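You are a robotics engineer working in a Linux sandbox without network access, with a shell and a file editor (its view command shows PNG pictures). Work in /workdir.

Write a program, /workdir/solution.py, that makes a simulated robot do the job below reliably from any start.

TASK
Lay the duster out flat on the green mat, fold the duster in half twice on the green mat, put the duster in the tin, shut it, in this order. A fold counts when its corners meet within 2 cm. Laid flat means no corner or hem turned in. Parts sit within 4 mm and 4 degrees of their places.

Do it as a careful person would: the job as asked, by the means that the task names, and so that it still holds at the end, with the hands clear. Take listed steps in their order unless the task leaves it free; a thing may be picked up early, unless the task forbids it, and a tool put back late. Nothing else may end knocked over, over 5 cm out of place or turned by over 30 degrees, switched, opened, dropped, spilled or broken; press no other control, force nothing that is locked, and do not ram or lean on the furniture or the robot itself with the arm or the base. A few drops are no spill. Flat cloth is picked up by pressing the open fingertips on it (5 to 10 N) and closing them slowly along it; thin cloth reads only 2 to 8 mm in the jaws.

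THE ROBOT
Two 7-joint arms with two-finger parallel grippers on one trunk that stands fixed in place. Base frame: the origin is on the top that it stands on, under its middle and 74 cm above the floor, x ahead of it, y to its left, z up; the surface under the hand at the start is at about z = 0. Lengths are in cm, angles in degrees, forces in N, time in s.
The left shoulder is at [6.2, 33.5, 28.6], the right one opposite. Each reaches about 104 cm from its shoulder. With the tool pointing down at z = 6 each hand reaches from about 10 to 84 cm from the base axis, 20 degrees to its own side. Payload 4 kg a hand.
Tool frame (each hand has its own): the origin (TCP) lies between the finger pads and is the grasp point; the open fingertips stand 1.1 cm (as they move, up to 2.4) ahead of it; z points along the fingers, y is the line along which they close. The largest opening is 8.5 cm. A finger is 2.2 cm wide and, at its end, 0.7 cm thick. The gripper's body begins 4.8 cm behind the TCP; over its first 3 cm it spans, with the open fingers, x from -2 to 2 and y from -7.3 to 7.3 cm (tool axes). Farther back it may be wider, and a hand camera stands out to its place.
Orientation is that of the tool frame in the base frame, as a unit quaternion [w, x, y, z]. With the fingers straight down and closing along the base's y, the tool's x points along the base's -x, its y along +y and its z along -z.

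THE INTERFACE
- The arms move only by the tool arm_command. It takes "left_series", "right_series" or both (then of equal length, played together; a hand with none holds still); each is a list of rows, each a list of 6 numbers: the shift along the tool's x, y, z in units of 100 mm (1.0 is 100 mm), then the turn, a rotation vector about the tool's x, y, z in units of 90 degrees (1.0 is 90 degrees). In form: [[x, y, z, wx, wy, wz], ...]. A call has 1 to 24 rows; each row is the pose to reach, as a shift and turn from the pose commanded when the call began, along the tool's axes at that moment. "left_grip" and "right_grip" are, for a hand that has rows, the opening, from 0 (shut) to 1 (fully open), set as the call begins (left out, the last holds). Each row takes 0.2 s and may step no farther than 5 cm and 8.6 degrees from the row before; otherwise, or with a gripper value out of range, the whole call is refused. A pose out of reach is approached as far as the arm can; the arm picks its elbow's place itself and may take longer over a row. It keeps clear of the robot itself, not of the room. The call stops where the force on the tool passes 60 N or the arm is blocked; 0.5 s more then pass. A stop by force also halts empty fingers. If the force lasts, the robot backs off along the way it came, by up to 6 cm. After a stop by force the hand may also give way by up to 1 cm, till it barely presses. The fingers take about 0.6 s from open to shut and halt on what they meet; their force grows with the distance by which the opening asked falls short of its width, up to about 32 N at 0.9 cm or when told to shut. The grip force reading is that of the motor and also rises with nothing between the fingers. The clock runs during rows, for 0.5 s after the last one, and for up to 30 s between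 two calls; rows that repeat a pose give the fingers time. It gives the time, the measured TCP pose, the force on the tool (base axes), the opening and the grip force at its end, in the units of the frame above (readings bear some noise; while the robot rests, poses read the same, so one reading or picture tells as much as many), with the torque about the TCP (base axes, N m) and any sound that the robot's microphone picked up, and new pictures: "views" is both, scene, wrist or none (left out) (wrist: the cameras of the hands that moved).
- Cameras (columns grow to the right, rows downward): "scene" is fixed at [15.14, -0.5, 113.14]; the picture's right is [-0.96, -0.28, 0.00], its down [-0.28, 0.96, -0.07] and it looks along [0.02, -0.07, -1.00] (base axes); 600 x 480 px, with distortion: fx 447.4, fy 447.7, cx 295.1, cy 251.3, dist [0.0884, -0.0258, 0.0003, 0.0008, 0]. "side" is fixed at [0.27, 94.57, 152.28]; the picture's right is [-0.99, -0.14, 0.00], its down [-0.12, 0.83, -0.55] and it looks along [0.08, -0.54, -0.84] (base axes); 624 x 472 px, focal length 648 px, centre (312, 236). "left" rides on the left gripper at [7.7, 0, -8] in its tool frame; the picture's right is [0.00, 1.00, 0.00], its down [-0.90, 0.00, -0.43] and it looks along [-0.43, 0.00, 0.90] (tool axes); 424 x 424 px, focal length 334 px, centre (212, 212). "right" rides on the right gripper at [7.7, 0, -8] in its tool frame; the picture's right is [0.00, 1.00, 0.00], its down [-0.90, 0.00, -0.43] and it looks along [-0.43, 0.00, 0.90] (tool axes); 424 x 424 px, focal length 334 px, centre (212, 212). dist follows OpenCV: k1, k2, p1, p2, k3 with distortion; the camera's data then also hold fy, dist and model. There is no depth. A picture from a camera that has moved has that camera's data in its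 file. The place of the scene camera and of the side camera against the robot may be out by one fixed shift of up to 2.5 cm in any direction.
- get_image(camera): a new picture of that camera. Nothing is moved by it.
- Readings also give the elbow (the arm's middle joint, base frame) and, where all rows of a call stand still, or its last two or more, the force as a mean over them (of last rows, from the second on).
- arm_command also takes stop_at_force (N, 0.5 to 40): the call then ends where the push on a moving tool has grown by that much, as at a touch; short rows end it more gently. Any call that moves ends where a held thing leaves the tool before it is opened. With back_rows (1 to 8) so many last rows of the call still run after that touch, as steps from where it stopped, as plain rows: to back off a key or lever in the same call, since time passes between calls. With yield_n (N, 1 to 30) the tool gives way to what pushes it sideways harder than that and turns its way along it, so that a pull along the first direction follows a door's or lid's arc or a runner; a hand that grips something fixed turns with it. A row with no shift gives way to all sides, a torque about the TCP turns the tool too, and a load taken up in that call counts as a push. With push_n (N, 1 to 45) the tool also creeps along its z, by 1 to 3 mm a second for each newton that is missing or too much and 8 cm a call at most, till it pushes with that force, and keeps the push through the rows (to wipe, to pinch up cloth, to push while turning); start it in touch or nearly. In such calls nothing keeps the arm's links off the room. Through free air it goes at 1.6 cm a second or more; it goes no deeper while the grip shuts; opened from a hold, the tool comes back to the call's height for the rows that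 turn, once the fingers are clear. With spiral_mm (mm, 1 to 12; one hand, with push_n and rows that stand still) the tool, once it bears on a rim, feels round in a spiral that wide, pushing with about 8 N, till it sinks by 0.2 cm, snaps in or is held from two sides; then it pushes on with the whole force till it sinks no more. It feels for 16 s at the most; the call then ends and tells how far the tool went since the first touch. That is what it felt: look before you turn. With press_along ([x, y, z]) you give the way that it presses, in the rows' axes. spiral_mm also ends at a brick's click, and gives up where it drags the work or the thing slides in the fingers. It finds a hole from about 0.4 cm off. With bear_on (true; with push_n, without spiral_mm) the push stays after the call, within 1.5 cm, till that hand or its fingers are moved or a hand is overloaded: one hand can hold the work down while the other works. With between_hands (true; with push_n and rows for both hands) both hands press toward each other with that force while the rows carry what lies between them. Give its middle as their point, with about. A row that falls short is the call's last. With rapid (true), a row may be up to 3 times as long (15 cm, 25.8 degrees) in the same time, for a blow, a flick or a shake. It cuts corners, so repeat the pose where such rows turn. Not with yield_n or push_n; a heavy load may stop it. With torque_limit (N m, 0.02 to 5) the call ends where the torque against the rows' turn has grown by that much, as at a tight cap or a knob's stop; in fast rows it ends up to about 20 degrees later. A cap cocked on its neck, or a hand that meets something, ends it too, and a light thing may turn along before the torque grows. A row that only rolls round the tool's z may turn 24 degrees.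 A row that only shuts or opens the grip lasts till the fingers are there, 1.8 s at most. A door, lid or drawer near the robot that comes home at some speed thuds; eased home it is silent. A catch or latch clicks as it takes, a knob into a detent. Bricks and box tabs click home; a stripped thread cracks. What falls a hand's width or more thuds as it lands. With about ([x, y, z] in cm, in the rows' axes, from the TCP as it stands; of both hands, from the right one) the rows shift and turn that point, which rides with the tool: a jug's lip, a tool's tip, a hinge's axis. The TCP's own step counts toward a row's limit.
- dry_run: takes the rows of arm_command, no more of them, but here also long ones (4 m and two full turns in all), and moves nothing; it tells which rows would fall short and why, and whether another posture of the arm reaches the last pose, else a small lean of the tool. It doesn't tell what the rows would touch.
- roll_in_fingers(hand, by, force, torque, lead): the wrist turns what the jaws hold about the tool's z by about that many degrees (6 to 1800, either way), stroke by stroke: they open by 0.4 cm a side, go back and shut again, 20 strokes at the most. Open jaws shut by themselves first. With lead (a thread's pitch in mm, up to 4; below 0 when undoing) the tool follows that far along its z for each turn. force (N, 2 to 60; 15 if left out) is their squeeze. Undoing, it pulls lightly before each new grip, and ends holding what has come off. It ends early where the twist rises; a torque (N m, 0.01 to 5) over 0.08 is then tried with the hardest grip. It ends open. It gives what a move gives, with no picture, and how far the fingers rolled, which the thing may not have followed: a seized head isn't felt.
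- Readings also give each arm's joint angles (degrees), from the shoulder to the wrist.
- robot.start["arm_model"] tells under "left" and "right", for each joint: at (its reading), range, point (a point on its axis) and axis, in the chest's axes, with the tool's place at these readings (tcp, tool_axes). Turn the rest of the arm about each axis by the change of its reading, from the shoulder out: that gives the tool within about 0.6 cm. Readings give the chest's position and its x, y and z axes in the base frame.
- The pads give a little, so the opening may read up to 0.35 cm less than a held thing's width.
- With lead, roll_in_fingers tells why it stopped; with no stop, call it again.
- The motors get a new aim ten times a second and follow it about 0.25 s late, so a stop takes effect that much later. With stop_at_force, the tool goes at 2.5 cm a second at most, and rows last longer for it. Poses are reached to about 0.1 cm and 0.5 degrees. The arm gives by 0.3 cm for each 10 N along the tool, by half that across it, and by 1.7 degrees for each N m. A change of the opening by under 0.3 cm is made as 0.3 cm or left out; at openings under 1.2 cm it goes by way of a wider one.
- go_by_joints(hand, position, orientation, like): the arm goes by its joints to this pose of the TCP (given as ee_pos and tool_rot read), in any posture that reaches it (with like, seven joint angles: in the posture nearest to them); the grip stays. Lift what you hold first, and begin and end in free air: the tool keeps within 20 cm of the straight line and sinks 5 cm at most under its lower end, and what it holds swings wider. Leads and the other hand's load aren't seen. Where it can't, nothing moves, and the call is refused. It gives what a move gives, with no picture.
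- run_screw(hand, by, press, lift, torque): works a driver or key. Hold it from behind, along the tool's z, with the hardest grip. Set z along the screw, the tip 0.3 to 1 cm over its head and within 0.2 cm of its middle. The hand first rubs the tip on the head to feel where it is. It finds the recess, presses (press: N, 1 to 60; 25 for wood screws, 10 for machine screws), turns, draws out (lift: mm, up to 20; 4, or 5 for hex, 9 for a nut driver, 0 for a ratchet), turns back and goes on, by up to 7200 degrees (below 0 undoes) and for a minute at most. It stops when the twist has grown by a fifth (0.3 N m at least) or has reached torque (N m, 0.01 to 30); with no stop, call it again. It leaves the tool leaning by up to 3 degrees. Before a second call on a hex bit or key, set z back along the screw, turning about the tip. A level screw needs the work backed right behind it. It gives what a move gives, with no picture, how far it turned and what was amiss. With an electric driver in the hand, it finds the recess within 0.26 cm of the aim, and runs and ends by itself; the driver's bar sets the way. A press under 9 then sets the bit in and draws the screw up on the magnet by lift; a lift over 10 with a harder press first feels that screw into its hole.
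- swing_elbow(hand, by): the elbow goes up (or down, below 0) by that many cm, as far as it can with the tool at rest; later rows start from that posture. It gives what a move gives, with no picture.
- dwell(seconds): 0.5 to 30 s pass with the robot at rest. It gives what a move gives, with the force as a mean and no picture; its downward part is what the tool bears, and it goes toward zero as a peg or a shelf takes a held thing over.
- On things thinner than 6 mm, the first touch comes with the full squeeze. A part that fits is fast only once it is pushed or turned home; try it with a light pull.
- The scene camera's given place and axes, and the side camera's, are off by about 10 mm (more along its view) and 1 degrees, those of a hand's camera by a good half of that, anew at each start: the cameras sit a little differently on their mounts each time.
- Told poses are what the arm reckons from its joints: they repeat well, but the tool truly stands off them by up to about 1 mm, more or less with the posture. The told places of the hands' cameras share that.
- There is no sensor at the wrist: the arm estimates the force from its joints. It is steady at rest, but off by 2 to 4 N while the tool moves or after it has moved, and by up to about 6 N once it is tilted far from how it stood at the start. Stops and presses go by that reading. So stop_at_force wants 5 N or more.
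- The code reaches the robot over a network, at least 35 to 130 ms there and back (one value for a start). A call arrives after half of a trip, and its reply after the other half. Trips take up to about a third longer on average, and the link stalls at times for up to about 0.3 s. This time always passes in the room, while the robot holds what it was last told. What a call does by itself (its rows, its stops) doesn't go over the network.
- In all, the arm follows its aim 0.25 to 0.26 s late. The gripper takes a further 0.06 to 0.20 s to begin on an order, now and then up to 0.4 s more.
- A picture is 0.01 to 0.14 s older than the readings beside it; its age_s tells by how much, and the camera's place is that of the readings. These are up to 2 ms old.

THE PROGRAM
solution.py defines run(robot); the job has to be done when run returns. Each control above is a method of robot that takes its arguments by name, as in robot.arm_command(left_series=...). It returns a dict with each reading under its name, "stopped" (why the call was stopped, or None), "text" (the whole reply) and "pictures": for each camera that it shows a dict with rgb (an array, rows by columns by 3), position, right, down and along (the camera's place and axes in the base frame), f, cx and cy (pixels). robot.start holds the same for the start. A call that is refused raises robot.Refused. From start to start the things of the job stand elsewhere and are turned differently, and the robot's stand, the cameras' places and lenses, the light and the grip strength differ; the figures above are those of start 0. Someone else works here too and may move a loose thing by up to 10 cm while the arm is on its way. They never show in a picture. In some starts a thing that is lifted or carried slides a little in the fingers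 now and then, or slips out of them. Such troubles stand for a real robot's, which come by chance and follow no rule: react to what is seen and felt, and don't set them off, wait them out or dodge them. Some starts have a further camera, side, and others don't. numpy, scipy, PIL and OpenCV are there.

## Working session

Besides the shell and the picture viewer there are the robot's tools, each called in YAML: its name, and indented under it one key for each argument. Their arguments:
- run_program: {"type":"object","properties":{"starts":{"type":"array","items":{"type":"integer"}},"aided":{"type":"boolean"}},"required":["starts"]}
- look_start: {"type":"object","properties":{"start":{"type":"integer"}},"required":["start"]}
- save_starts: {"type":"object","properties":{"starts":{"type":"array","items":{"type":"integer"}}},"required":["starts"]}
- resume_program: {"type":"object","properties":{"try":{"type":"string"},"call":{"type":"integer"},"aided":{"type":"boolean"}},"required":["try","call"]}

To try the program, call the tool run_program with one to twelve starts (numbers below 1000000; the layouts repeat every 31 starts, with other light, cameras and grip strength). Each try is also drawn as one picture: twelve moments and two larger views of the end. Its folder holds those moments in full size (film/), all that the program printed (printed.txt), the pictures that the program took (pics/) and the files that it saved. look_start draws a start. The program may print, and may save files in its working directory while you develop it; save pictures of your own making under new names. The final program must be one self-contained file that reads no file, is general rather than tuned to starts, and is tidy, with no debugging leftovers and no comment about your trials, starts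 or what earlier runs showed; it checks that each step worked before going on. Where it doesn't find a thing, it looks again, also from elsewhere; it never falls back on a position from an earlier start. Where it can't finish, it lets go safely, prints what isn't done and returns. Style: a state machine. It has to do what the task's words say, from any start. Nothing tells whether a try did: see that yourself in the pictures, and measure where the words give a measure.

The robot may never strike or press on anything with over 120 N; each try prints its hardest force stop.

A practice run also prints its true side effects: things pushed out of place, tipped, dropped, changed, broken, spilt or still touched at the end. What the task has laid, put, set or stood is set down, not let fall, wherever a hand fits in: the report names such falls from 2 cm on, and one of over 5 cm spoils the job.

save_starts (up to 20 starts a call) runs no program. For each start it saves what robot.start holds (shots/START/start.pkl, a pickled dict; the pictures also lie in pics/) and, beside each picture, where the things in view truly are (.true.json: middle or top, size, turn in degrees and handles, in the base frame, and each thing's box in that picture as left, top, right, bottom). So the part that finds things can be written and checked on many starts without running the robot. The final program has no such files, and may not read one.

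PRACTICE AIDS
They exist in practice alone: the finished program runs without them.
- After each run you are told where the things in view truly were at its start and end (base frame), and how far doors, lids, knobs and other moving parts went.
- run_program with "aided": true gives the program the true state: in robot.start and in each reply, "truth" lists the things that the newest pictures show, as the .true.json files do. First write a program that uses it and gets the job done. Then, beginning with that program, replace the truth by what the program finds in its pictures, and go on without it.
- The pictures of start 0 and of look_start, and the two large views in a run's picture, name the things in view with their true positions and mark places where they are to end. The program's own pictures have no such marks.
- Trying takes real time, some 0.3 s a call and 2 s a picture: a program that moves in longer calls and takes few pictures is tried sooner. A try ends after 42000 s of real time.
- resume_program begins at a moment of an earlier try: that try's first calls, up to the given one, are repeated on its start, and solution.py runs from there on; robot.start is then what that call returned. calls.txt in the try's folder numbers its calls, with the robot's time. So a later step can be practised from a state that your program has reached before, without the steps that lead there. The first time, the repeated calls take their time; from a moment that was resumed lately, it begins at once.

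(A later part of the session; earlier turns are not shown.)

```bash
cd /workdir && cat dev/cloth.py dev/tin.py dev/scene.py
```

```text
# ---------------------------------------------------------------- the duster's outline

SIDE = 27.8
HEM, DIAGONAL = 27.3, 39.1
FOLDED = SIDE / 2 + 0.2
RIM_STEP = 0.1


class Tip:
    """A point of the outline that juts out; quality tells how much it looks like a plain corner."""

    def __init__(self, place, inward, quality):
        self.place, self.inward, self.quality = place, inward, quality


def line_through(points):
    """Middle of points and their direction, from the first to the last."""
    middle = points.mean(0)
    along = np.linalg.svd(points - middle, full_matrices=False)[2][0]
    return middle, along * np.sign(along @ (points[-1] - points[0]))


def cross(a, b):
    return a[..., 0] * b[..., 1] - a[..., 1] * b[..., 0]


class Outline(Chart):
    """The duster as seen from above: its rim, anticlockwise in even steps, and its tips."""

    def __init__(self, sights, centre, reach, z=0.3):
        super().__init__(sights, "yellow", centre, reach, RIM_STEP, z)
        self.keep_largest(RIM_STEP)
        self.tips, self.open = [], np.zeros(len(self.rim), bool)
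        if self.area > 4:
            rim = gaussian_filter1d(self.rim[::-1], 1.5, axis=0, mode="wrap")
            walked = np.r_[0, np.linalg.norm(np.diff(rim, axis=0), axis=1).cumsum()]
            self.rim = np.c_[tuple(np.interp(np.arange(0, walked[-1], RIM_STEP), walked, c) for c in rim.T)]
            self.open = self.read(cv2.erode(np.uint8(self.seen | self.mask), self.disc(0.4), borderValue=0), self.rim) > 0
            self.centre = self.xy[self.mask].mean(0)
            self.find_tips()

    def stretch(self, first, last):
        return np.arange(first, last) % len(self.rim)

    def find_tips(self):
        before, after = self.rim - np.roll(self.rim, 12, 0), np.roll(self.rim, -12, 0) - self.rim
        turn = np.degrees(np.arctan2(cross(before, after), (before * after).sum(1)))
        for i in np.flatnonzero((turn > 32) & (turn == maximum_filter1d(turn, 25, mode="wrap"))):
            if not self.open[self.stretch(i - 20, i + 20)].all():
                continue
            (a, to_tip), (b, away) = (line_through(self.rim[self.stretch(i + k, i + k + 17)]) for k in (-21, 5))
            angle = 180 - np.degrees(np.arctan2(cross(to_tip, away), to_tip @ away))
            apex = a + to_tip * cross(b - a, away) / max(cross(to_tip, away), 0.2)
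            blunt = np.linalg.norm(self.rim[self.stretch(i - 5, i + 6)] - apex, axis=1).min()
            quality = np.exp(-((angle - 88) / 26)**2 - (max(blunt - 0.2, 0) / 0.3)**2)
            self.tips.append(Tip(apex if blunt < 0.4 else self.rim[i], heading(away - to_tip), quality))

    def fit(self, size):
        """The rectangle of a size whose sides follow most of the outline without cutting through it."""
        rim, half = self.rim[self.open | (self.open.sum() < 30)][::3], np.asarray(size) / 2
        tries = []
        for yaw in range(0, 180, 2):
            axes = np.array([unit(yaw), unit(yaw + 90)])
            along = self.rim @ axes.T
            tries += [Rect(np.array(c) @ axes, yaw, size) for c in product(*zip(along.min(0) + half, along.max(0) - half))]
        gaps = np.array([rect.outside(rim) for rect in tries])
        best = tries[(np.exp(-(gaps / 0.5)**2) - 2 * (gaps > 0.8)).sum(1).argmax()]
        v = least_squares(lambda v: Rect(v[:2], v[2], size).outside(rim), np.r_[best.centre, best.yaw],
                          loss="cauchy", f_scale=0.3, max_nfev=20).x
        return Rect(v[:2], v[2], size)

    def tip_near(self, place, within):
        """The most corner-like tip near a place, if there is one."""
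        return max((t for t in self.tips if dist(t.place, place) < within), key=lambda t: t.quality, default=None)

    def corner_tips(self, rect):
        """The tips at a rectangle's corners; where none is seen, the corner or the outline's nearest point stands in."""
        tips = []
        for k, corner in enumerate(rect.corners()):
            tip, gaps = self.tip_near(corner, 3.5), np.linalg.norm(self.rim - corner, axis=1)
            place = tip.place if tip and tip.quality > 0.3 else self.rim[gaps.argmin()] if self.open[gaps.argmin()] else corner
            tips.append(Tip(place, rect.yaw + 225 + 90 * k, tip.quality + 0.01 if tip else 0))
        return tips

    def share(self, rect):
        """The duster's area against a rectangle's, counting what is hidden of the rectangle as covered."""
        hidden = ~self.seen & ~self.mask & (rect.outside(self.xy) < 0)
        return (self.area + hidden.sum() * self.cell**2) / rect.size.prod()

    def farthest(self, direction):
        """The point of the outline that lies farthest in a direction."""
        place = self.rim[(self.rim @ unit(direction)).argmax()]
        return Tip(place, heading(self.centre - place), 0)

    def inset(self, direction, depth):
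        """The place that lies farthest in a direction of all that are at least so deep inside the outline."""
        depths = cv2.distanceTransform(np.uint8(self.mask), cv2.DIST_L2, cv2.DIST_MASK_PRECISE) * self.cell
        places = self.xy[depths >= min(depth, depths.max())]
        return places[(places @ unit(direction)).argmax()]

    def rim_toward(self, place, direction):
        """Where a line from a place inside the outline leaves it."""
        offsets = self.rim - place
        return self.rim[(offsets @ unit(direction) / np.linalg.norm(offsets, axis=1)).argmax()]

    def between(self, a, b):
        """The length of the rim between two places on it, the shorter way round."""
        steps = abs(np.subtract(*(np.linalg.norm(self.rim - place, axis=1).argmin() for place in (a, b))))
        return min(steps, len(self.rim) - steps) * RIM_STEP

    def misfit(self, rect):
        """How far (cm) the outline falls short of a rectangle at the most, and how far it juts out of it."""
        gaps = rect.outside(self.rim[self.open])
        return -gaps.min(initial=0), gaps.max(initial=0)

    def flaws(self, tips):
        """By how much (cm) the diagonals between four tips fall short, and the outline bulges beyond them."""
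        corners = np.array([tip.place for tip in tips])
        sides = np.roll(corners, -1, 0) - corners
        beyond = cross(self.rim[self.open][:, None] - corners, sides) / np.maximum(np.linalg.norm(sides, axis=1), 1)
        return DIAGONAL - np.linalg.norm(corners[:2] - corners[2:], axis=1).min(), beyond.max(initial=0)

    def differs(self, earlier):
        """Whether this outline, as far as it is seen, is not where an earlier one was."""
        rims = [self.rim[self.open][::5], earlier.rim[earlier.open][::5]]
        rims[1] = rims[1][self.read(cv2.erode(np.uint8(self.seen), self.disc(1.0)), rims[1]) > 0]
        rims[0] = rims[0][earlier.read(cv2.erode(np.uint8(earlier.seen), self.disc(1.0)), rims[0]) > 0]
        if not len(self.rim):
            return True
        gaps = np.hstack([np.linalg.norm(a[:, None] - b[::3], axis=-1).min(1) for a, b in zip(rims, (earlier.rim, self.rim))])
        return len(gaps) > 0 and np.mean(gaps > 1.5) > 0.35


# ---------------------------------------------------------------- the tin

# Distance before the end, height and lean of the hand while it draws the hanging packet in over the tin's rim.
STOW_PATH = ((19, 19, 0), (18.5, 15, 0), (13, 13.5, 0), (8, 10, 0), (3, 5.8, -6), (0, 3, -14), (0, 1.6, -16))
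KNOB_GRIP = 1.7
SEATED = 4.3


def free_place(tin, home, lid, zones):
    """The place nearest to home where the tin is out of some zones, and how much better it is than its own."""
    def overlap(box, other):
        return max(1 - min(other.outside(box.rim()).min(), box.outside(other.corners()).min()), 0)

    def cost(box):
        between = Rect((box.centre + tin.centre) / 2, (box.yaw + tin.yaw) / 2, TIN_SIDE)
        return (dist(box.centre, home.centre) + abs(box.yaw - yaw) / 6
                + 12 * sum(overlap(box, zone) for zone in zones)
                + 200 * (sum(overlap(box, solid) for solid in (lid, *ROOM[:2])) + overlap(between, lid)))

    yaw = nearest(home.yaw, tin.yaw, 90)
    shifts = product(range(-6, 25, 2), range(-26, 9, 2), (0, nearest(zones[0].yaw - yaw, 0, 90)))
    best = min((Rect(home.centre + [x, y], yaw + turn, TIN_SIDE, TIN_HEIGHT) for x, y, turn in shifts), key=cost)
    return best, cost(tin) - cost(best)


def move_tin(arms, scene, goal):
    """Takes the tin by a wall and sets it down at goal."""
    hand, tin = "right", scene.tin
    turn, reach = goal.yaw - tin.yaw, (TIN_SIDE - TIN_WALL) / 2
    out = tin.yaw + np.repeat([0, 90, 180, 270], 2)
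    poses = unwound(hand, [pose(tin.centre + reach * unit(a), 2.2, a + side) for a, side in zip(out, [90, -90] * 4)])
    ends = np.array([turned(p, goal.centre + reach * unit(a + turn), turn) for a, p in zip(out, poses)])
    room = np.minimum(room_for(hand, poses, ROOM), room_for(hand, ends, ROOM))
    best = (np.minimum(room, 5) - abs(poses[:, 3] - arms.where(hand)[3]) / 200).argmax()
    p, end = poses[best], ends[best]
    arms.travel(hand, p + 5 * UP, grip={hand: 3.6})
    if arms.move({hand: p}, step=1.0, stop_at_force=8):
        arms.hold([hand], 2, grip={hand: 0})
    if arms.holds(hand):
        arms.move({hand: [p + 1.2 * UP, end + 1.2 * UP]}, step=1.5, turn=5)
        arms.touch(hand, arms.where(hand) - 1.6 * UP, 6)
        tin.centre, tin.yaw = goal.centre + (arms.where(hand) - end)[:2], goal.yaw
    arms.hold([hand], 2, grip={hand: 3.0})
    arms.move({hand: arms.where(hand) + 9 * UP})


def take_packet(hands, outline, packet):
    """Pinches the folded duster at the middle of its second fold; gives how much of it that takes up."""
    hands.scene.park("left")
    hands.take_layers("right", packet.centre, packet.yaw + 180, AT_PACKET, outline, thick=0.6)
    return AT_PACKET.depth + AT_PACKET.opening / 2


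def stow_packet(hands, outline, packet):
    """Lifts the folded duster by its second fold and draws it into the tin."""
    def route(way):
        end = tin.centre + last * unit(way)
        return [pose(end - before * unit(way), z, way + grip, lean, way) for before, z, lean in STOW_PATH]

    scene, arms, tin, hand = hands.scene, hands.arms, hands.scene.tin, "right"
    last = min(FOLDED / 2 + 0.7 - take_packet(hands, outline, packet), 4.2)
    p = arms.where(hand)
    grip = nearest(90, p[3] - packet.yaw, 180)
    hands.carry({hand: [pose(p[:2] - back * unit(packet.yaw), z, p[3]) + [0, 0, 0, 0, *(share * p[4:])]
                        for back, z, share in ((1, 5, 0.7), (3, 11, 0.3), (3, 19, 0))]})
    scene.mind(scene.lid)
    scene.duster = tin.centre
    way = min(nearest(tin.yaw + np.arange(0, 360, 90), packet.yaw),
              key=lambda way: ((way - packet.yaw) / 120)**2 + max(3 - room_for(hand, route(way), arms.boxes).min(), 0))
    for _ in range(3):
        way, aim = nearest(tin.yaw, way, 90), tin.centre
        hands.carry({hand: pose(aim - 4 * unit(way), 19, way + grip)})
        if scene.follow(tin, [hands.eyes.snap(hand)]) > 0.2 and dist(tin.centre, aim) < 2:
            break
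    way = nearest(tin.yaw, way, 90)
    hands.carry({hand: route(way)[:2]})
    hands.carry({hand: route(way)[2:]}, step=1.2, stop_at_force=12)
    arms.move({hand: [arms.where(hand) + pose(1.2 * unit(way), 0.3, 0)] * 3}, grip={hand: arms.width(hand) + 2.4})
    hands.lift(hand)
    scene.mind(tin, scene.lid)


def lies_in_tin(sight, tin):
    """Whether the duster is seen inside the tin, with nothing of it on or over the rim."""
    chart = Chart([sight], "yellow", tin.centre, 16, 0.15, z=TIN_HEIGHT, blue_hides=False)
    depth = tin.outside(chart.xy[chart.mask])
    inside, over = ((depth < -TIN_WALL).sum() * chart.cell**2, (depth > -TIN_WALL / 2).sum() * chart.cell**2)
    return inside > 80 and over < 0.6


def take_knob(arms, scene, knob, above, yaws, goal, turn=0.0):
    """Comes down on the lid's knob from a height and grips it, with the hand that has most room up to goal."""
    yaws, leans = np.array(list(product(yaws, range(-20, 21, 5)))).T
    heights = KNOB_GRIP + 1.1 * np.sin(np.radians(abs(leans)))
    plans = []
    for hand in HANDS:
        poses = unwound(hand, [pose(knob, z, yaw, lean, yaw) for z, yaw, lean in zip(heights, yaws, leans)])
        ends = np.array([turned(p, goal, turn) for p in poses]) + SEATED * UP
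        room = np.min([room_for(hand, q, ROOM) for q in (poses, (poses + ends) / 2, ends)], axis=0)
        cost = (2 * np.maximum(2 - room, 0)**2 + (leans / 10)**2 + 3 * (hand == "left")
                + abs(poses[:, 3] - arms.where(hand)[3]) / 200)
        plans.append((cost.min(), hand, poses[cost.argmin()]))
    _, hand, p = min(plans, key=lambda plan: plan[0])
    scene.park(OTHER[hand])
    arms.travel(hand, p + above * UP, grip={hand: 5.6})
    if arms.touch(hand, p, 7):
        arms.move({hand: arms.where(hand) + 0.4 * UP})
    arms.hold([hand], 2, grip={hand: 0})
    if arms.width(hand) < 2:
        leave_knob(arms, hand)
        raise Trouble("the lid's knob does not come into the fingers")
    return hand


def leave_knob(arms, hand):
    arms.hold([hand], 2, grip={hand: 5.6})
    arms.move({hand: arms.where(hand) + 8 * UP})


def set_lid_down(arms, hand, place, turn=0.0):
    """Takes the lid, if it is still held, to a free place and sets it down there."""
    lifted = arms.where(hand) * (1 - UP) + max(arms.where(hand)[2] + 1.5, KNOB_GRIP + SEATED + 3) * UP
    over = turned(lifted, place, turn)
    if arms.holds(hand) and arms.move({hand: [lifted, over]}, step=2.5, turn=5):
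        arms.touch(hand, over * (1 - UP) + (KNOB_GRIP - 1.2) * UP, 9)


def put_lid_on(arms, scene):
    """Takes the lid by its knob and presses it onto the tin; True if it went home, else it is taken back."""
    tin, lid = scene.tin, scene.lid
    turn = nearest(tin.yaw - lid.yaw, 0, 90)
    hand = take_knob(arms, scene, lid.centre, 4, range(0, 360, 15), tin.centre, turn)
    start = arms.where(hand)
    seat = turned(start, tin.centre, turn) + SEATED * UP
    carried = arms.move({hand: [start + (SEATED + 1.8) * UP, seat + 1.8 * UP]}, step=2.5, turn=5)
    zero = np.clip(arms.force(hand)[2], -4, 4)
    home = carried and arms.touch(hand, seat - 0.9 * UP, 6) and abs(arms.where(hand)[2] - seat[2]) < 0.25
    if home:
        arms.press(hand, [arms.where(hand)] * 3, zero + 10)
    else:
        set_lid_down(arms, hand, lid.centre, -turn)
    leave_knob(arms, hand)
    return home


def take_lid_off(arms, scene, knob):
    """Takes a lid that lies askew on the tin, or leans on it, back to where it lay before."""
    tin = scene.tin
    slope = heading([tin.outside(knob + step) - tin.outside(knob - step) for step in np.eye(2)])
    hand = take_knob(arms, scene, knob, 9, slope + np.add.outer([0, 180], [-15, 0, 15]).ravel(), scene.lid.centre)
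    set_lid_down(arms, hand, scene.lid.centre)
    leave_knob(arms, hand)


# ---------------------------------------------------------------- the things

PARK = {"left": pose((20, 62), 31, 60), "right": pose((46, -36), 24, 0)}
ROOM = [Rect((115, 0), 0, (100, 400), 200), Rect((0, -111), 0, (400, 100), 200), Rect((50, 92), 0, (28, 100), 32)]
SEARCH = np.array([(36, -20), (42, 4), (30, -40), (18, -14), (24, 18)], float)
TIN_SIDE, TIN_HEIGHT, TIN_WALL = 18.6, 5.0, 0.5
LID_HEIGHT = 1.5


class Scene:
    """Finds the things and keeps where they were last seen."""

    def __init__(self, arms, eyes):
        self.arms, self.eyes = arms, eyes
        self.mat = self.tin = self.lid = self.duster = None
        self.mind()

    def mind(self, *boxes):
        """Sets which boxes the arms keep clear of, besides the room."""
        self.arms.boxes = ROOM + list(boxes)

    def park(self, hand):
        if dist(self.arms.where(hand)[:3], PARK[hand][:3]) > 2:
            self.arms.travel(hand, unwound(hand, PARK[hand]))

    def overview(self, colour, least):
        """A colour's largest patch on the work top, from the fixed camera, if need be with the arms aside."""
        for aside in ((), HANDS):
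            for hand in aside:
                self.park(hand)
            chart = Chart([self.eyes.snap("scene")], colour, (25, -10), 48, 0.5).keep_largest(2.0)
            if chart.area > least:
                return chart
        return None

    def find_mat(self):
        """Finds the mat, and by it how the hand cameras sit on their mounts."""
        seen = self.overview("green", 700)
        if seen is None:
            raise Trouble("the mat is not in sight")
        rough = bounding(seen.rim, 0.2)
        corner = max(rough.corners(), key=lambda c: c[0] - c[1])
        near = corner + (rough.centre - corner) * 0.35
        views = {"left": ((near, 32, 8, -140), (near, 26, 8, 50), (rough.centre, 56, 18, -40)),
                 "right": ((rough.centre, 56, 18, 70), (near, 26, 8, -30), (near, 32, 8, 170))}
        sights = []
        for hand, places in views.items():
            self.park(OTHER[hand])
            sights += [(hand, self.eyes.look(hand, *place)) for place in places]
        wide = Chart([sights[2][1], sights[3][1]], "green", rough.centre, 35, 0.4).keep_largest(1.5)
        if wide.area < 700:
            raise Trouble("the mat is not in sight")
        mat, fixes = calibrate(sights, bounding(wide.rim, 0.2))
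        self.mat = mat.facing(0)
        self.eyes.fixes.update(fixes)

    def find_boxes(self):
        """Finds the tin and its lid, from as many places as that takes."""
        self.park("left")
        sights = []
        for place in SEARCH:
            sights.append(self.eyes.look("right", place, 62, 20))
            found = {knob: square for square, knob in find_squares(sights, TIN_SIDE, (30, -15), 45, 0.45)}
            if len(found) == 2:
                self.tin, self.lid = fit_box(sights, found[False], TIN_HEIGHT)[0], fit_box(sights, found[True], LID_HEIGHT)[0]
                return self.mind(self.tin, self.lid)
        raise Trouble("the tin and its lid are not both in sight")

    def measure(self, box):
        """Looks closely at a box that was seen before, and follows it if it has been moved."""
        self.park("left")
        for turn in (None, None, 120):
            sight = self.eyes.look("right", box.centre, 32 + box.top, 12, turn and self.arms.where("right")[3] + turn)
            before = box.centre
            if self.follow(box, [sight]) > 0.6 and dist(box.centre, before) < 4:
                return sight
        self.find_boxes()
        raise Trouble("the tin or its lid was not where it had been")

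    def find_knob(self):
        """The place of the lid's knob, however the lid lies, as seen from straight above."""
        self.park("left")
        for place in ((self.tin.centre + self.lid.centre) / 2, self.tin.centre, self.lid.centre, *SEARCH):
            for height, reach in ((56, 28), (32, 9)):
                place = place if place is None else knob_in(self.eyes.look("right", place, height, reach / 2), place, reach)
            if place is not None:
                return place
        raise Trouble("the lid is not in sight")

    @staticmethod
    def follow(box, sights):
        """Fits a box's place to sights; gives the share of its outline that they bear out."""
        guesses = [box] + [square for square, _ in find_squares(sights, TIN_SIDE, box.centre, 13, 0.15)[:1]]
        fit, share = max((fit_box(sights, guess, box.top) for guess in guesses), key=lambda f: f[1])
        if share > 0.25:
            box.centre, box.yaw = fit.centre, nearest(fit.yaw, box.yaw, 90)
        return share

    def find_duster(self):
        """The duster's outline, from as many places as it takes to see nearly all of it."""
        if self.duster is None:
            seen = self.overview("yellow", 40)
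            self.duster = SEARCH[0] if seen is None else seen.rim.mean(0)
        hand = "left" if self.duster[1] < -8 and self.duster[0] < 25 else "right"
        self.park(OTHER[hand])
        sights, places = [], list(SEARCH)
        while len(sights) < 3 and places:
            yaw = self.arms.where(hand)[3] + 110 if sights else None
            sights.append(self.eyes.look(hand, self.duster, 48, 16, yaw))
            outline = Outline(sights, self.duster, 30)
            if outline.area < 60:
                sights, self.duster = [], places.pop(0)
                continue
            self.duster = outline.centre
            if outline.open.mean() > 0.95:
                break
        if not sights:
            self.duster = None
            raise Trouble("the duster is not in sight")
        return outline

    def support(self, xy):
        """The height of what cloth lies on at a place."""
        return self.lid.top if self.lid.outside(xy) < 1 else 0.0
```

```bash
cd /workdir && cat dev/core.py dev/arms.py dev/eyes.py
```

```text
from collections import namedtuple
from itertools import product

import cv2
import numpy as np
from scipy.ndimage import gaussian_filter1d, maximum_filter1d
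from scipy.optimize import least_squares, minimize
from scipy.spatial.transform import Rotation as Rot

# ---------------------------------------------------------------- geometry

HANDS = ("left", "right")
OTHER = {"left": "right", "right": "left"}
SHOULDER = {"left": np.array([6.0, 33.0, 28.6]), "right": np.array([6.0, -33.0, 28.6])}
UPPER_ARM, FOREARM, WRIST_TO_TCP = 42.1, 31.5, 31.0
JOINT_SIGNS = np.array([-1, 1, 1, 1, 1, 1, 1])
TCP_TO_TIP = 2.3
FULL_OPENING, FINGER, FINGER_LINK = 8.5, 0.7, 5.7
SAFE_GAP = 2.5
UP = np.array([0, 0, 1.0, 0, 0, 0])

# Balls that enclose the hand: x, y, z in the tool frame, and radius.
HAND_BALLS = np.array([
    [0, 1.8, 0.6, 1.3], [0, -1.8, 0.6, 1.3], [0, 2.4, -2.2, 1.7], [0, -2.4, -2.2, 1.7],
    [0, 4.6, -6.3, 2.5], [0, -4.6, -6.3, 2.5], [0, 0, -6.3, 2.8], [0, 0, -11, 4.4], [-4.2, 0, -10.5, 2.6],
    [7.9, 0, -9.3, 2.2], [4.8, 2.6, -15, 2.7], [4.8, -2.6, -15, 2.7],
    [0, 0, -17.5, 4.3], [0, 0, -24, 4.3], [0, 0, -31, 5.5]])

# The robot's fixed parts as rods: one end, other end, radius.
FIXED_RODS = [((6, 33, 0), (6, 33, 16), 4.8), ((6, -33, 0), (6, -33, 16), 4.8),
              ((6, 33, 16), (6, 33, 29), 6.2), ((6, -33, 16), (6, -33, 29), 6.2),
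              ((0, 0, -1), (0, 0, 0), 5.6), ((0, 0, 0), (0, 0, 9), 3.2), ((6.6, -2.2, 12), (6.6, 2.2, 12), 1.5),
              ((6.6, 2.2, 12), (-10, 2.2, 12), 1.5), ((6.6, -2.2, 12), (-10, -2.2, 12), 1.5),
              ((0, 0, 12), (-16, 0, 74), 2.8)]


def unit(deg):
    return np.array([np.cos(np.radians(deg)), np.sin(np.radians(deg))])


def heading(v):
    return np.degrees(np.arctan2(v[1], v[0]))


def nearest(angle, to, period=360):
    return to + (angle - to + period / 2) % period - period / 2


def dist(a, b):
    return float(np.linalg.norm(np.asarray(a, float) - b))


def pose(xy, z, yaw, lean=0.0, toward=0.0):
    """Fingertip place, heading of the hand's camera side, and lean of the hand's body."""
    return np.r_[xy[0], xy[1], z, yaw, lean * unit(toward)]


def turned(p, xy, turn):
    """Pose p, taken level to another place and turned about the upright."""
    return pose(xy, p[2], p[3] + turn, np.hypot(*p[4:]), heading(p[4:]) + turn)


def lean_matrix(p):
    return Rot.from_rotvec(np.c_[-p[:, 5], p[:, 4], np.zeros(len(p))], degrees=True).as_matrix()


def frames(poses):
    """TCP places and tool rotations of poses."""
    p = np.atleast_2d(poses)
    turn = Rot.from_euler("z", p[:, 3:4], degrees=True).as_matrix() * [1, -1, -1]
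    rot = lean_matrix(p) @ turn
    return p[:, :3] - TCP_TO_TIP * rot[:, :, 2], rot


def posture(hand, poses):
    """Elbow-up joint angles (degrees, signs of the left arm), elbows and wrists of poses."""
    tcp, rot = frames(poses)
    wrist = tcp - WRIST_TO_TCP * rot[:, :, 2]
    v = wrist - SHOULDER[hand]
    span = np.linalg.norm(v, axis=1)
    swing = np.arctan2(v[:, 1], v[:, 0])
    bend = np.arccos(np.clip((span**2 - UPPER_ARM**2 - FOREARM**2) / (2 * UPPER_ARM * FOREARM), -1, 1))
    lift = np.arccos(v[:, 2] / span) - np.arctan2(FOREARM * np.sin(bend), UPPER_ARM + FOREARM * np.cos(bend))
    upper = Rot.from_euler("ZY", np.c_[swing, lift]).as_matrix()[:, :, 2]
    m = Rot.from_euler("ZY", np.c_[swing, lift + bend]).as_matrix().transpose(0, 2, 1) @ (rot * [-1, -1, 1])
    angles = np.c_[-swing, lift, 0 * lift, bend, np.arctan2(m[:, 1, 2], m[:, 0, 2]),
                   np.arccos(np.clip(m[:, 2, 2], -1, 1)), np.arctan2(m[:, 2, 1], -m[:, 2, 0])]
    angles = np.degrees(angles)
    angles[:, 6] = nearest(angles[:, 6], -angles[:, 0] - np.atleast_2d(poses)[:, 3])
    return angles, SHOULDER[hand] + UPPER_ARM * upper, wrist


def foresee(hand, angles, poses):
    """Joint angles and elbows along poses, each reached with the least motion of the joints, as the arm does it."""
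    q, course = np.radians(angles) * JOINT_SIGNS, []
    for wrist, goal in zip(posture(hand, poses)[2], frames(poses)[1] * [-1, -1, 1]):
        for _ in range(2):
            rot, axes = np.eye(3), []
            for k, angle in enumerate(q):
                axes.append(rot[:, 2 - k % 2])
                rot = Rot.from_rotvec(angle * axes[-1]).as_matrix() @ rot
            elbow, fore = SHOULDER[hand] + UPPER_ARM * axes[2], FOREARM * axes[4]
            levers = [elbow + fore - SHOULDER[hand]] * 3 + [fore] + [0 * fore] * 3
            error = np.r_[wrist - elbow - fore, Rot.from_matrix(goal @ rot.T).as_rotvec()]
            q = q + np.linalg.pinv(np.c_[np.cross(axes, levers), axes].T) @ error
        course.append(np.r_[np.degrees(q) * JOINT_SIGNS, elbow])
    return np.hsplit(np.array(course), [7])


def unwound(hand, poses):
    """Poses with their yaw counted so that the last joint is within half a turn of its middle."""
    p = np.array(poses, float)
    p[..., 3] += 360 * np.round(posture(hand, p)[0][:, 6] / 360).reshape(p.shape[:-1])
    return p


def roll_excess(hand, xy, yaw):
    """By how much an upright hand's yaw has to change for its last joint to stay well within range."""
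    roll = posture(hand, pose(xy, 10, yaw))[0][0, 6]
    return roll - np.clip(roll, -155, 155)


def joint_margin(hand, poses):
    """Degrees left to the nearest joint limit or awkward posture."""
    q = posture(hand, poses)[0]
    return np.min([141 - q[:, 3], q[:, 3] - 15, q[:, 5] - 8, 114 - q[:, 5],
                   170 - abs(q[:, 6]), 110 - abs(q[:, 4])], axis=0)


def balls_round(hand, tcp, rot, elbow):
    """Centres (pose, ball, xyz) and radii of balls round the hand, forearm and upper arm."""
    wrist = tcp - WRIST_TO_TCP * rot[:, :, 2]
    parts = [tcp[:, None] + np.einsum("nij,bj->nbi", rot, HAND_BALLS[:, :3]),
             np.stack([wrist + (elbow - wrist) * t for t in (0.25, 0.5, 0.75, 1)], 1),
             np.stack([elbow + (SHOULDER[hand] - elbow) * t for t in (0.2, 0.4, 0.6)], 1)]
    return np.concatenate(parts, 1), np.r_[HAND_BALLS[:, 3], 4.5, 4.5, 5.5, 6.5, 6.0, 5.5, 5.5]


def arm_balls(hand, poses, elbow=None):
    return balls_round(hand, *frames(poses), posture(hand, poses)[1] if elbow is None else np.atleast_2d(elbow))


def swept_balls(hand, stops):
    """Balls round the arm while its joints turn evenly from one set of angles to the next."""
    q = np.linspace(stops[:-1], stops[1:], 20).reshape(-1, 7) * JOINT_SIGNS
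    upper = Rot.from_euler("ZYZ", q[:, :3], degrees=True)
    fore = upper * Rot.from_euler("YZ", q[:, 3:5], degrees=True)
    rot = (fore * Rot.from_euler("YZ", q[:, 5:], degrees=True)).as_matrix() * [-1, -1, 1]
    elbow = SHOULDER[hand] + upper.apply([0, 0, UPPER_ARM])
    return balls_round(hand, elbow + fore.apply([0, 0, FOREARM]) + WRIST_TO_TCP * rot[:, :, 2], rot, elbow)


def rod_distance(points, a, b):
    a, ab = np.asarray(a, float), np.subtract(b, a)
    t = np.clip((points - a) @ ab / (ab @ ab), 0, 1)
    return np.linalg.norm(points - a - t[..., None] * ab, axis=-1)


def ball_gap(first, second):
    (a, ra), (b, rb) = first, second
    gaps = np.linalg.norm(a[:, :, None] - b[:, None], axis=-1) - ra[:, None] - rb
    return gaps.min(axis=(1, 2))


class Rect:
    """A rectangle that lies level, with the height of its top."""

    def __init__(self, centre, yaw, size, top=0.0):
        self.centre, self.yaw, self.top = np.array(centre[:2], float), float(yaw), top
        self.size = np.broadcast_to(np.asarray(size, float), 2)

    def axes(self):
        return np.array([unit(self.yaw), unit(self.yaw + 90)])

    def at(self, u, v):
        return self.centre + np.array([u, v]) @ self.axes()

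    def facing(self, yaw):
        """The same rectangle, with its first axis the one nearest to yaw."""
        quarters = round((nearest(self.yaw, yaw, 90) - self.yaw) / 90)
        return Rect(self.centre, self.yaw + 90 * quarters, np.roll(self.size, quarters), self.top)

    def corners(self):
        return np.array([self.at(*(self.size / 2 * s)) for s in ((1, 1), (-1, 1), (-1, -1), (1, -1))])

    def rim(self, count=3):
        """Points round the outline, so many to a side."""
        corners = self.corners()
        return np.vstack([np.linspace(a, b, count, endpoint=False) for a, b in zip(corners, np.roll(corners, -1, 0))])

    def outside(self, xy):
        """Signed distance of points from the outline, below zero inside."""
        d = abs((np.asarray(xy)[..., :2] - self.centre) @ self.axes().T) - self.size / 2
        return np.linalg.norm(np.maximum(d, 0), axis=-1) + np.minimum(d.max(axis=-1), 0)

    def gap(self, points):
        return np.hypot(np.maximum(self.outside(points), 0), np.maximum(points[..., 2] - self.top, 0))


def clearance(hand, poses, boxes=()):
    """Smallest gap of the arm to the table, the robot's fixed parts, its own upper arm and boxes."""
    centres, radii = arm_balls(hand, poses)
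    n = len(HAND_BALLS)
    gaps = [(centres[:, 2:, 2] - radii[2:]).min(1) + 1.0,
            ball_gap((centres[:, :n - 1], radii[:n - 1]), (centres[:, -3:], radii[-3:]))]
    gaps += [(rod_distance(centres[:, :-2], a, b) - r - radii[:-2]).min(1) for a, b, r in FIXED_RODS]
    gaps += [(box.gap(centres) - radii).min(1) for box in boxes]
    return np.min(gaps, axis=0)


def room_for(hand, poses, boxes, other=None):
    """Gap (cm) of poses to everything, the other arm's balls included; limits count as gaps."""
    gaps = [clearance(hand, poses, boxes), 1 + joint_margin(hand, poses) / 3,
            (56 - np.linalg.norm(np.atleast_2d(poses)[:, 4:], axis=1)) / 4]
    if other is not None:
        gaps.append(ball_gap(arm_balls(hand, poses), other))
    return np.min(gaps, axis=0)


SWERVES = np.array([(0, 0, 0, yaw, x, y) for yaw in range(-40, 41, 20) for x in range(-40, 41, 8)
                    for y in range(-40, 41, 8) if np.hypot(x, y) <= 42], float)
SWERVE_COST = ((SWERVES / [1, 1, 1, 40, 24, 24])**2).sum(1)
SWERVE_STEP = (SWERVES[:, None, 3:] - SWERVES[:, 3:]) / [20, 8, 8]
SWERVE_STEP = np.where(abs(SWERVE_STEP).max(-1) > 1, np.inf, 0.4 * (SWERVE_STEP**2).sum(-1))


def swerve(hand, poses, boxes, other, fixed_end):
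    """Leans and turns the hand along a fingertip path as little as keeps the arm clear."""
    cost, came_from = np.where(SWERVE_COST == 0, 0, np.inf), []
    for i in range(1, len(poses)):
        beside = other and (other[0][[min(i, len(other[0]) - 1)]], other[1])
        room = room_for(hand, poses[i] + SWERVES, boxes, beside)
        total = cost[:, None] + SWERVE_STEP
        came_from.append(total.argmin(0))
        cost = total.min(0) + SWERVE_COST + 3 * np.maximum(SAFE_GAP - room, 0)**2
    chosen = [SWERVE_COST.argmin() if fixed_end else cost.argmin()]
    for back in came_from[::-1]:
        chosen.append(back[chosen[-1]])
    offsets = SWERVES[chosen[::-1]]
    offsets[1:-1] = (offsets[:-2] + 2 * offsets[1:-1] + offsets[2:]) / 4
    return poses + offsets


# ---------------------------------------------------------------- arms

MIRROR = {"left": np.ones(7), "right": np.array([-1, 1, -1, 1, -1, 1, -1])}
JOINT_LIMITS = np.array([175, 126, 175, 145, 175, 117, 175])
ELBOW_ROOM = 14.0
SWING_HEIGHT = 16.0


class Trouble(Exception):
    """A step did not go as planned."""


class Arms:
    """Moves both hands through poses given in the base frame."""

    def __init__(self, robot):
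        self.robot, self.reading = robot, robot.start
        self.boxes, self.shut = [], dict.fromkeys(HANDS, False)

    def tcp(self, hand):
        w, x, y, z = self.reading[hand + "_tool_rot"]
        return np.array(self.reading[hand + "_ee_pos"], float), Rot.from_quat([x, y, z, w]).as_matrix()

    def width(self, hand):
        return self.reading[hand + "_grip_width"]

    def holds(self, hand):
        """Whether the fingers are shut on something."""
        return self.shut[hand] and self.width(hand) > 0.015

    def force(self, hand):
        return np.array(self.reading[hand + "_wrist_force"], float)

    def angles(self, hand):
        return self.reading[hand + "_joint angles"] * MIRROR[hand]

    def where(self, hand):
        """The hand's pose, with its yaw counted the way the last joint has turned."""
        place, rot = self.tcp(hand)
        p = pose(place + TCP_TO_TIP * rot[:, 2], place[2] + TCP_TO_TIP * rot[2, 2], 0,
                 np.degrees(np.arccos(np.clip(-rot[2, 2], -1, 1))), heading(-rot[:, 2]))
        p[3] = heading((lean_matrix(p[None])[0].T @ rot)[:, 0])
        p[3] += 360 * np.round((posture(hand, p)[0][0, 6] - self.angles(hand)[6]) / 360)
        return p

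    def balls(self, hand):
        return arm_balls(hand, self.where(hand), self.reading[hand + "_elbow"])

    def trace(self, routes, step=3.5, turn=7.5):
        """Evenly spaced poses from where the hands are through their waypoints."""
        ways = {h: [self.where(h)] + list(np.atleast_2d(r)) for h, r in routes.items()}
        legs = max(map(len, ways.values()))
        ways = np.array([w + w[-1:] * (legs - len(w)) for w in ways.values()])
        rows = []
        for a, b in zip(ways.swapaxes(0, 1)[:-1], ways.swapaxes(0, 1)[1:]):
            lean = np.linalg.norm(np.vstack([a, b])[:, 4:], axis=1).max()
            spin = np.linalg.norm((b - a)[:, 3:], axis=1).max() * (1 + lean / 220)
            shift = np.linalg.norm((b - a)[:, :3], axis=1).max() + TCP_TO_TIP * np.radians(spin) / 2
            n = int(np.ceil(max(shift / step, spin / turn, 1)))
            rows += [a + (b - a) * k / n for k in range(1, n + 1)]
        return dict(zip(routes, np.array(rows).swapaxes(0, 1)))

    def series(self, hand, poses):
        place, rot = self.tcp(hand)
        places, rots = frames(poses)
        turns = Rot.from_matrix(rot.T @ rots).as_rotvec(degrees=True)
        return np.c_[(places - place) @ rot / 10, turns / 90].tolist()

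    def play(self, rows, grip=None, views="none", **options):
        """Runs rows of poses, in as many calls as they need; False if a call was stopped."""
        count = len(next(iter(rows.values())))
        self.shut.update({h: opening == 0 for h, opening in (grip or {}).items()})
        for part in np.array_split(np.arange(count), -(-count // 24)):
            call = {h + "_series": self.series(h, r[part]) for h, r in rows.items()}
            call.update({h + "_grip": opening / FULL_OPENING for h, opening in (grip or {}).items()})
            self.reading = self.robot.arm_command(views=views if part[-1] == count - 1 else "none", **call, **options)
            stopped = self.reading["stopped"] or ""
            self.shut.update({h: False for h in rows if "thing left the tool" in stopped and h + " hand" in stopped})
            if stopped or "out of reach" in self.reading["text"]:
                return False
        return True

    def move(self, routes, step=3.5, turn=7.5, **options):
        return self.play(self.trace(routes, step, turn), **options)

    def hold(self, hands, rows, **options):
        return self.play({h: np.tile(self.where(h), (rows, 1)) for h in hands}, **options)

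    def margin(self, rows):
        """Smallest gap (cm) along rows of poses; near joint limits count as small gaps."""
        balls = {h: arm_balls(h, rows[h]) if h in rows else self.balls(h) for h in HANDS}
        gaps = [ball_gap(balls["left"], balls["right"])]
        for hand, poses in rows.items():
            gaps += [clearance(hand, poses, self.boxes), 1 + joint_margin(hand, poses) / 3]
        return np.min(gaps, axis=0)

    def steer(self, routes, fixed_end=True, step=2.5):
        """Poses along the routes, with the hands leaned and turned where they lack room."""
        plain = {h: np.vstack([self.where(h), r]) for h, r in self.trace(routes, step, 7.5).items()}
        rows = dict(plain)
        for mind_other in (False, True):
            for hand in rows:
                other = arm_balls(OTHER[hand], rows[OTHER[hand]]) if OTHER[hand] in rows else self.balls(OTHER[hand])
                if OTHER[hand] in rows and not mind_other:
                    other = None
                if room_for(hand, rows[hand], self.boxes, other)[2:].min(initial=np.inf) < SAFE_GAP - 0.7:
                    rows[hand] = swerve(hand, plain[hand], self.boxes, other, fixed_end)
        return {h: r[1:] for h, r in rows.items()}

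    def set_posture(self, hand, p):
        """Takes the arm to pose p with its elbow straight up."""
        place, rot = frames(p)
        angles = posture(hand, p)[0][0] * MIRROR[hand]
        x, y, z, w = Rot.from_matrix(rot[0]).as_quat()
        self.reading = self.robot.go_by_joints(hand=hand, position=place[0].tolist(),
                                               orientation=[float(w), float(x), float(y), float(z)],
                                               like=angles.tolist())

    def touch(self, hand, p, force=5):
        """Lowers a hand toward pose p till it meets something; False if it meets nothing."""
        return not self.move({hand: p}, step=0.5, stop_at_force=force)

    def press(self, hand, poses, push, **options):
        """Runs rows of poses with the hand pushing straight down."""
        return self.play({hand: np.array(poses)}, push_n=float(np.clip(push, 2, 40)),
                         press_along=(-self.tcp(hand)[1][2]).tolist(), **options)

    def bear_on(self, hand, p, opening, push):
        """Sets the fingertips on what lies at pose p; gives the force reading that stands for no push."""
        self.move({hand: [p + 4 * UP, p + UP]}, step=2.5, grip={hand: opening})
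        zero = np.clip(self.force(hand)[2], -1, 4)
        self.touch(hand, p - 1.6 * UP)
        self.press(hand, [self.where(hand)] * 2, zero + push)
        return zero

    def pinch(self, hand, p, opening, push, inward=None):
        """Presses the open fingertips down at pose p and closes them along what they stand on.

        If inward is given, the finger on that side pins the layers and the other pushes their edges up to it.
        """
        def close(width, force, shift):
            self.press(hand, [self.where(hand) + pose(shift, 0, 0)] * 3, zero + force, grip={hand: width})

        zero, across, stages = self.bear_on(hand, p, opening, push), np.zeros(2), 1
        if inward is not None:
            across, stages = unit(inward), round((opening - 1.4) / 0.7)
        for width in np.linspace(opening, 1.4, stages + 1)[1:]:
            close(width, push, across * (opening - 1.4) / stages / 2)
        close(0.5, 4, 0.3 * across)
        close(0, 3, 0.15 * unit(p[3]))
        self.hold([hand], 1)
        self.move({hand: self.where(hand) + 0.6 * UP})
        return self.holds(hand)

    def glide(self, routes, fixed_end=True, step=3.5, **options):
        """Moves along routes with the hands leaned as they need; a way without room is refused."""
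        rows = self.trace(self.steer(routes, fixed_end, step), 4.4, 7.9)
        if self.margin(rows)[2:].min(initial=np.inf) < -1.0:
            raise Trouble("there is no room for the arms")
        return self.play(rows, **options)

    def strain(self, hand, poses):
        """Whether the elbow would come near a wall along poses, and whether it would stray from being straight up."""
        angles, elbows = foresee(hand, self.angles(hand), poses)
        _, lift, roll, *_ = angles[-1]
        return (min(box.gap(elbows).min() for box in self.boxes) < ELBOW_ROOM,
                abs(roll) > np.clip(25 + 1.5 * lift, 25, 70) or (abs(angles) > JOINT_LIMITS - 2).any())

    def swing(self, hand, goal, **options):
        """Takes an empty hand to a pose by the arm's joints, which sets the elbow straight again."""
        def room(stops):
            centres, radii = swept_balls(hand, np.vstack([self.angles(hand), posture(hand, stops)[0]]))
            gaps = [(box.gap(centres) - radii).min() for box in self.boxes]
            return min(2.0, *gaps, *room_for(hand, stops, self.boxes, self.balls(OTHER[hand]))[:-1])

        start = self.where(hand)
        if start[2] < SWING_HEIGHT - 1:
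            self.glide({hand: start + UP * (SWING_HEIGHT - start[2])}, fixed_end=False)
        end = goal + UP * max(SWING_HEIGHT - goal[2], 0)
        middle = (self.where(hand) + end) / 2
        stops = max([[end]] + [[middle + pose((x, 0), z, 0), end] for z in (4, 14) for x in (0, 8, -8)], key=room)
        if room(stops) < 0:
            return False
        try:
            for stop in stops:
                self.set_posture(hand, stop)
        except self.robot.Refused:
            return False
        return self.glide({hand: goal}, **options)

    def way(self, hand, goal, height=11.0):
        """Rows from a hand to a pose, over what stands on the table and round the robot."""
        start = self.where(hand)
        near = dist(start[:2], goal[:2]) < 7
        rise, drop = (p + UP * max(0 if near else height - p[2], 0) for p in (start, goal))
        middle, best = (rise + drop) / 2, None
        for x, y, z in ((0, 0, 0), (10, 0, 6), (20, 0, 8), (10, -12, 6), (10, 12, 6), (0, 0, 16)):
            route = [rise, middle + [x, y, z, 0, 0, 0], drop, goal]
            route = [b for a, b in zip([start] + route, route) if dist(a, b) > 0.01] or [goal]
            rows = self.trace(self.steer({hand: route}, step=4.0), 4.4, 7.9)
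            gaps = self.margin(rows)
            merit = gaps[1:].min(initial=SAFE_GAP) - min(gaps[0], gaps[-1], SAFE_GAP)
            if best is None or merit > best[0]:
                best = merit, rows if gaps[1:].min(initial=SAFE_GAP) > -1.0 else None
            if merit > -1.2:
                break
        return best[1]

    def travel(self, hand, goal, **options):
        """Takes an empty hand to a pose."""
        rows = self.way(hand, goal)
        if rows and not any(self.strain(hand, rows[hand])) and self.play(rows, **options):
            return
        if not self.swing(hand, goal, **options):
            rows = self.way(hand, goal)
            if not rows or self.strain(hand, rows[hand])[0] or not self.play(rows, **options):
                raise Trouble(f"the {hand} hand does not get through")


# ---------------------------------------------------------------- looking

class Eyes:
    """Takes pictures, from wherever a thing can be seen best."""

    def __init__(self, robot, arms):
        self.robot, self.arms = robot, arms
        self.gains = {name: white_gains(p["rgb"]) for name, p in robot.start["pictures"].items()}
        self.fixes = {name: np.zeros(6) for name in self.gains}

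    def hiding(self, but=None):
        """Balls round the robot's parts, except for one hand."""
        parts = [FIXED_BALLS]
        for hand in HANDS:
            centres, radii = self.arms.balls(hand)
            first = len(HAND_BALLS) if hand == but else 0
            parts.append((centres[0, first:], radii[first:]))
        return np.vstack([c for c, _ in parts]), np.hstack([r for _, r in parts])

    def snap(self, camera, close=False):
        if camera in HANDS:
            self.arms.hold([camera], 1, views="wrist")
            picture, opening = self.arms.reading["pictures"][camera], self.arms.width(camera)
        else:
            picture, opening = self.robot.get_image(camera=camera)["pictures"][camera], None
        return Sight(picture, self.gains[camera], self.fixes[camera], ((), ()) if close else self.hiding(camera), opening)

    def viewpoint(self, hand, xy, height, reach, yaw=None):
        """The pose from which a hand's camera best sees a round place on the table."""
        poses = np.array([pose((0, 0), 0, y, lean, y) for y in range(0, 360, 15) for lean in (-32, -20, -8, 4, 16)])
        tcp, rot = frames(poses)
        eye, aim = tcp + rot @ CAMERA_PLACE, rot @ CAMERA_AIM
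        wanted = np.r_[xy[:2], 0] + aim * height / aim[:, 2:]
        poses[:, :3] = wanted - eye
        poses = unwound(hand, poses)
        ring = np.array([np.r_[xy[:2] + reach * unit(a), 0] for a in range(0, 360, 30)])
        other = self.arms.balls(OTHER[hand])
        centres, radii = np.vstack([FIXED_BALLS[0], other[0][0]]), np.r_[FIXED_BALLS[1], other[1]]
        hidden = [np.mean([(rod_distance(centres, e, p) < radii).any() for p in ring]) for e in wanted]
        here = self.arms.where(hand)
        turn = abs(poses[:, 3] - here[3]) / 150 if yaw is None else abs(nearest(poses[:, 3], yaw) - yaw) / 30
        cost = (2 * np.maximum(SAFE_GAP + 1 - room_for(hand, poses, self.arms.boxes, other), 0) + turn
                + 3 * np.array(hidden) + np.degrees(np.arccos(-aim[:, 2])) / 20
                + np.maximum(abs(posture(hand, poses)[0][:, 6]) - 130, 0) / 10)
        return poses[cost.argmin()]

    def look(self, hand, xy, height, reach=10.0, yaw=None):
        self.arms.travel(hand, self.viewpoint(hand, xy, height, reach, yaw), grip={hand: FULL_OPENING})
        return self.snap(hand)
```

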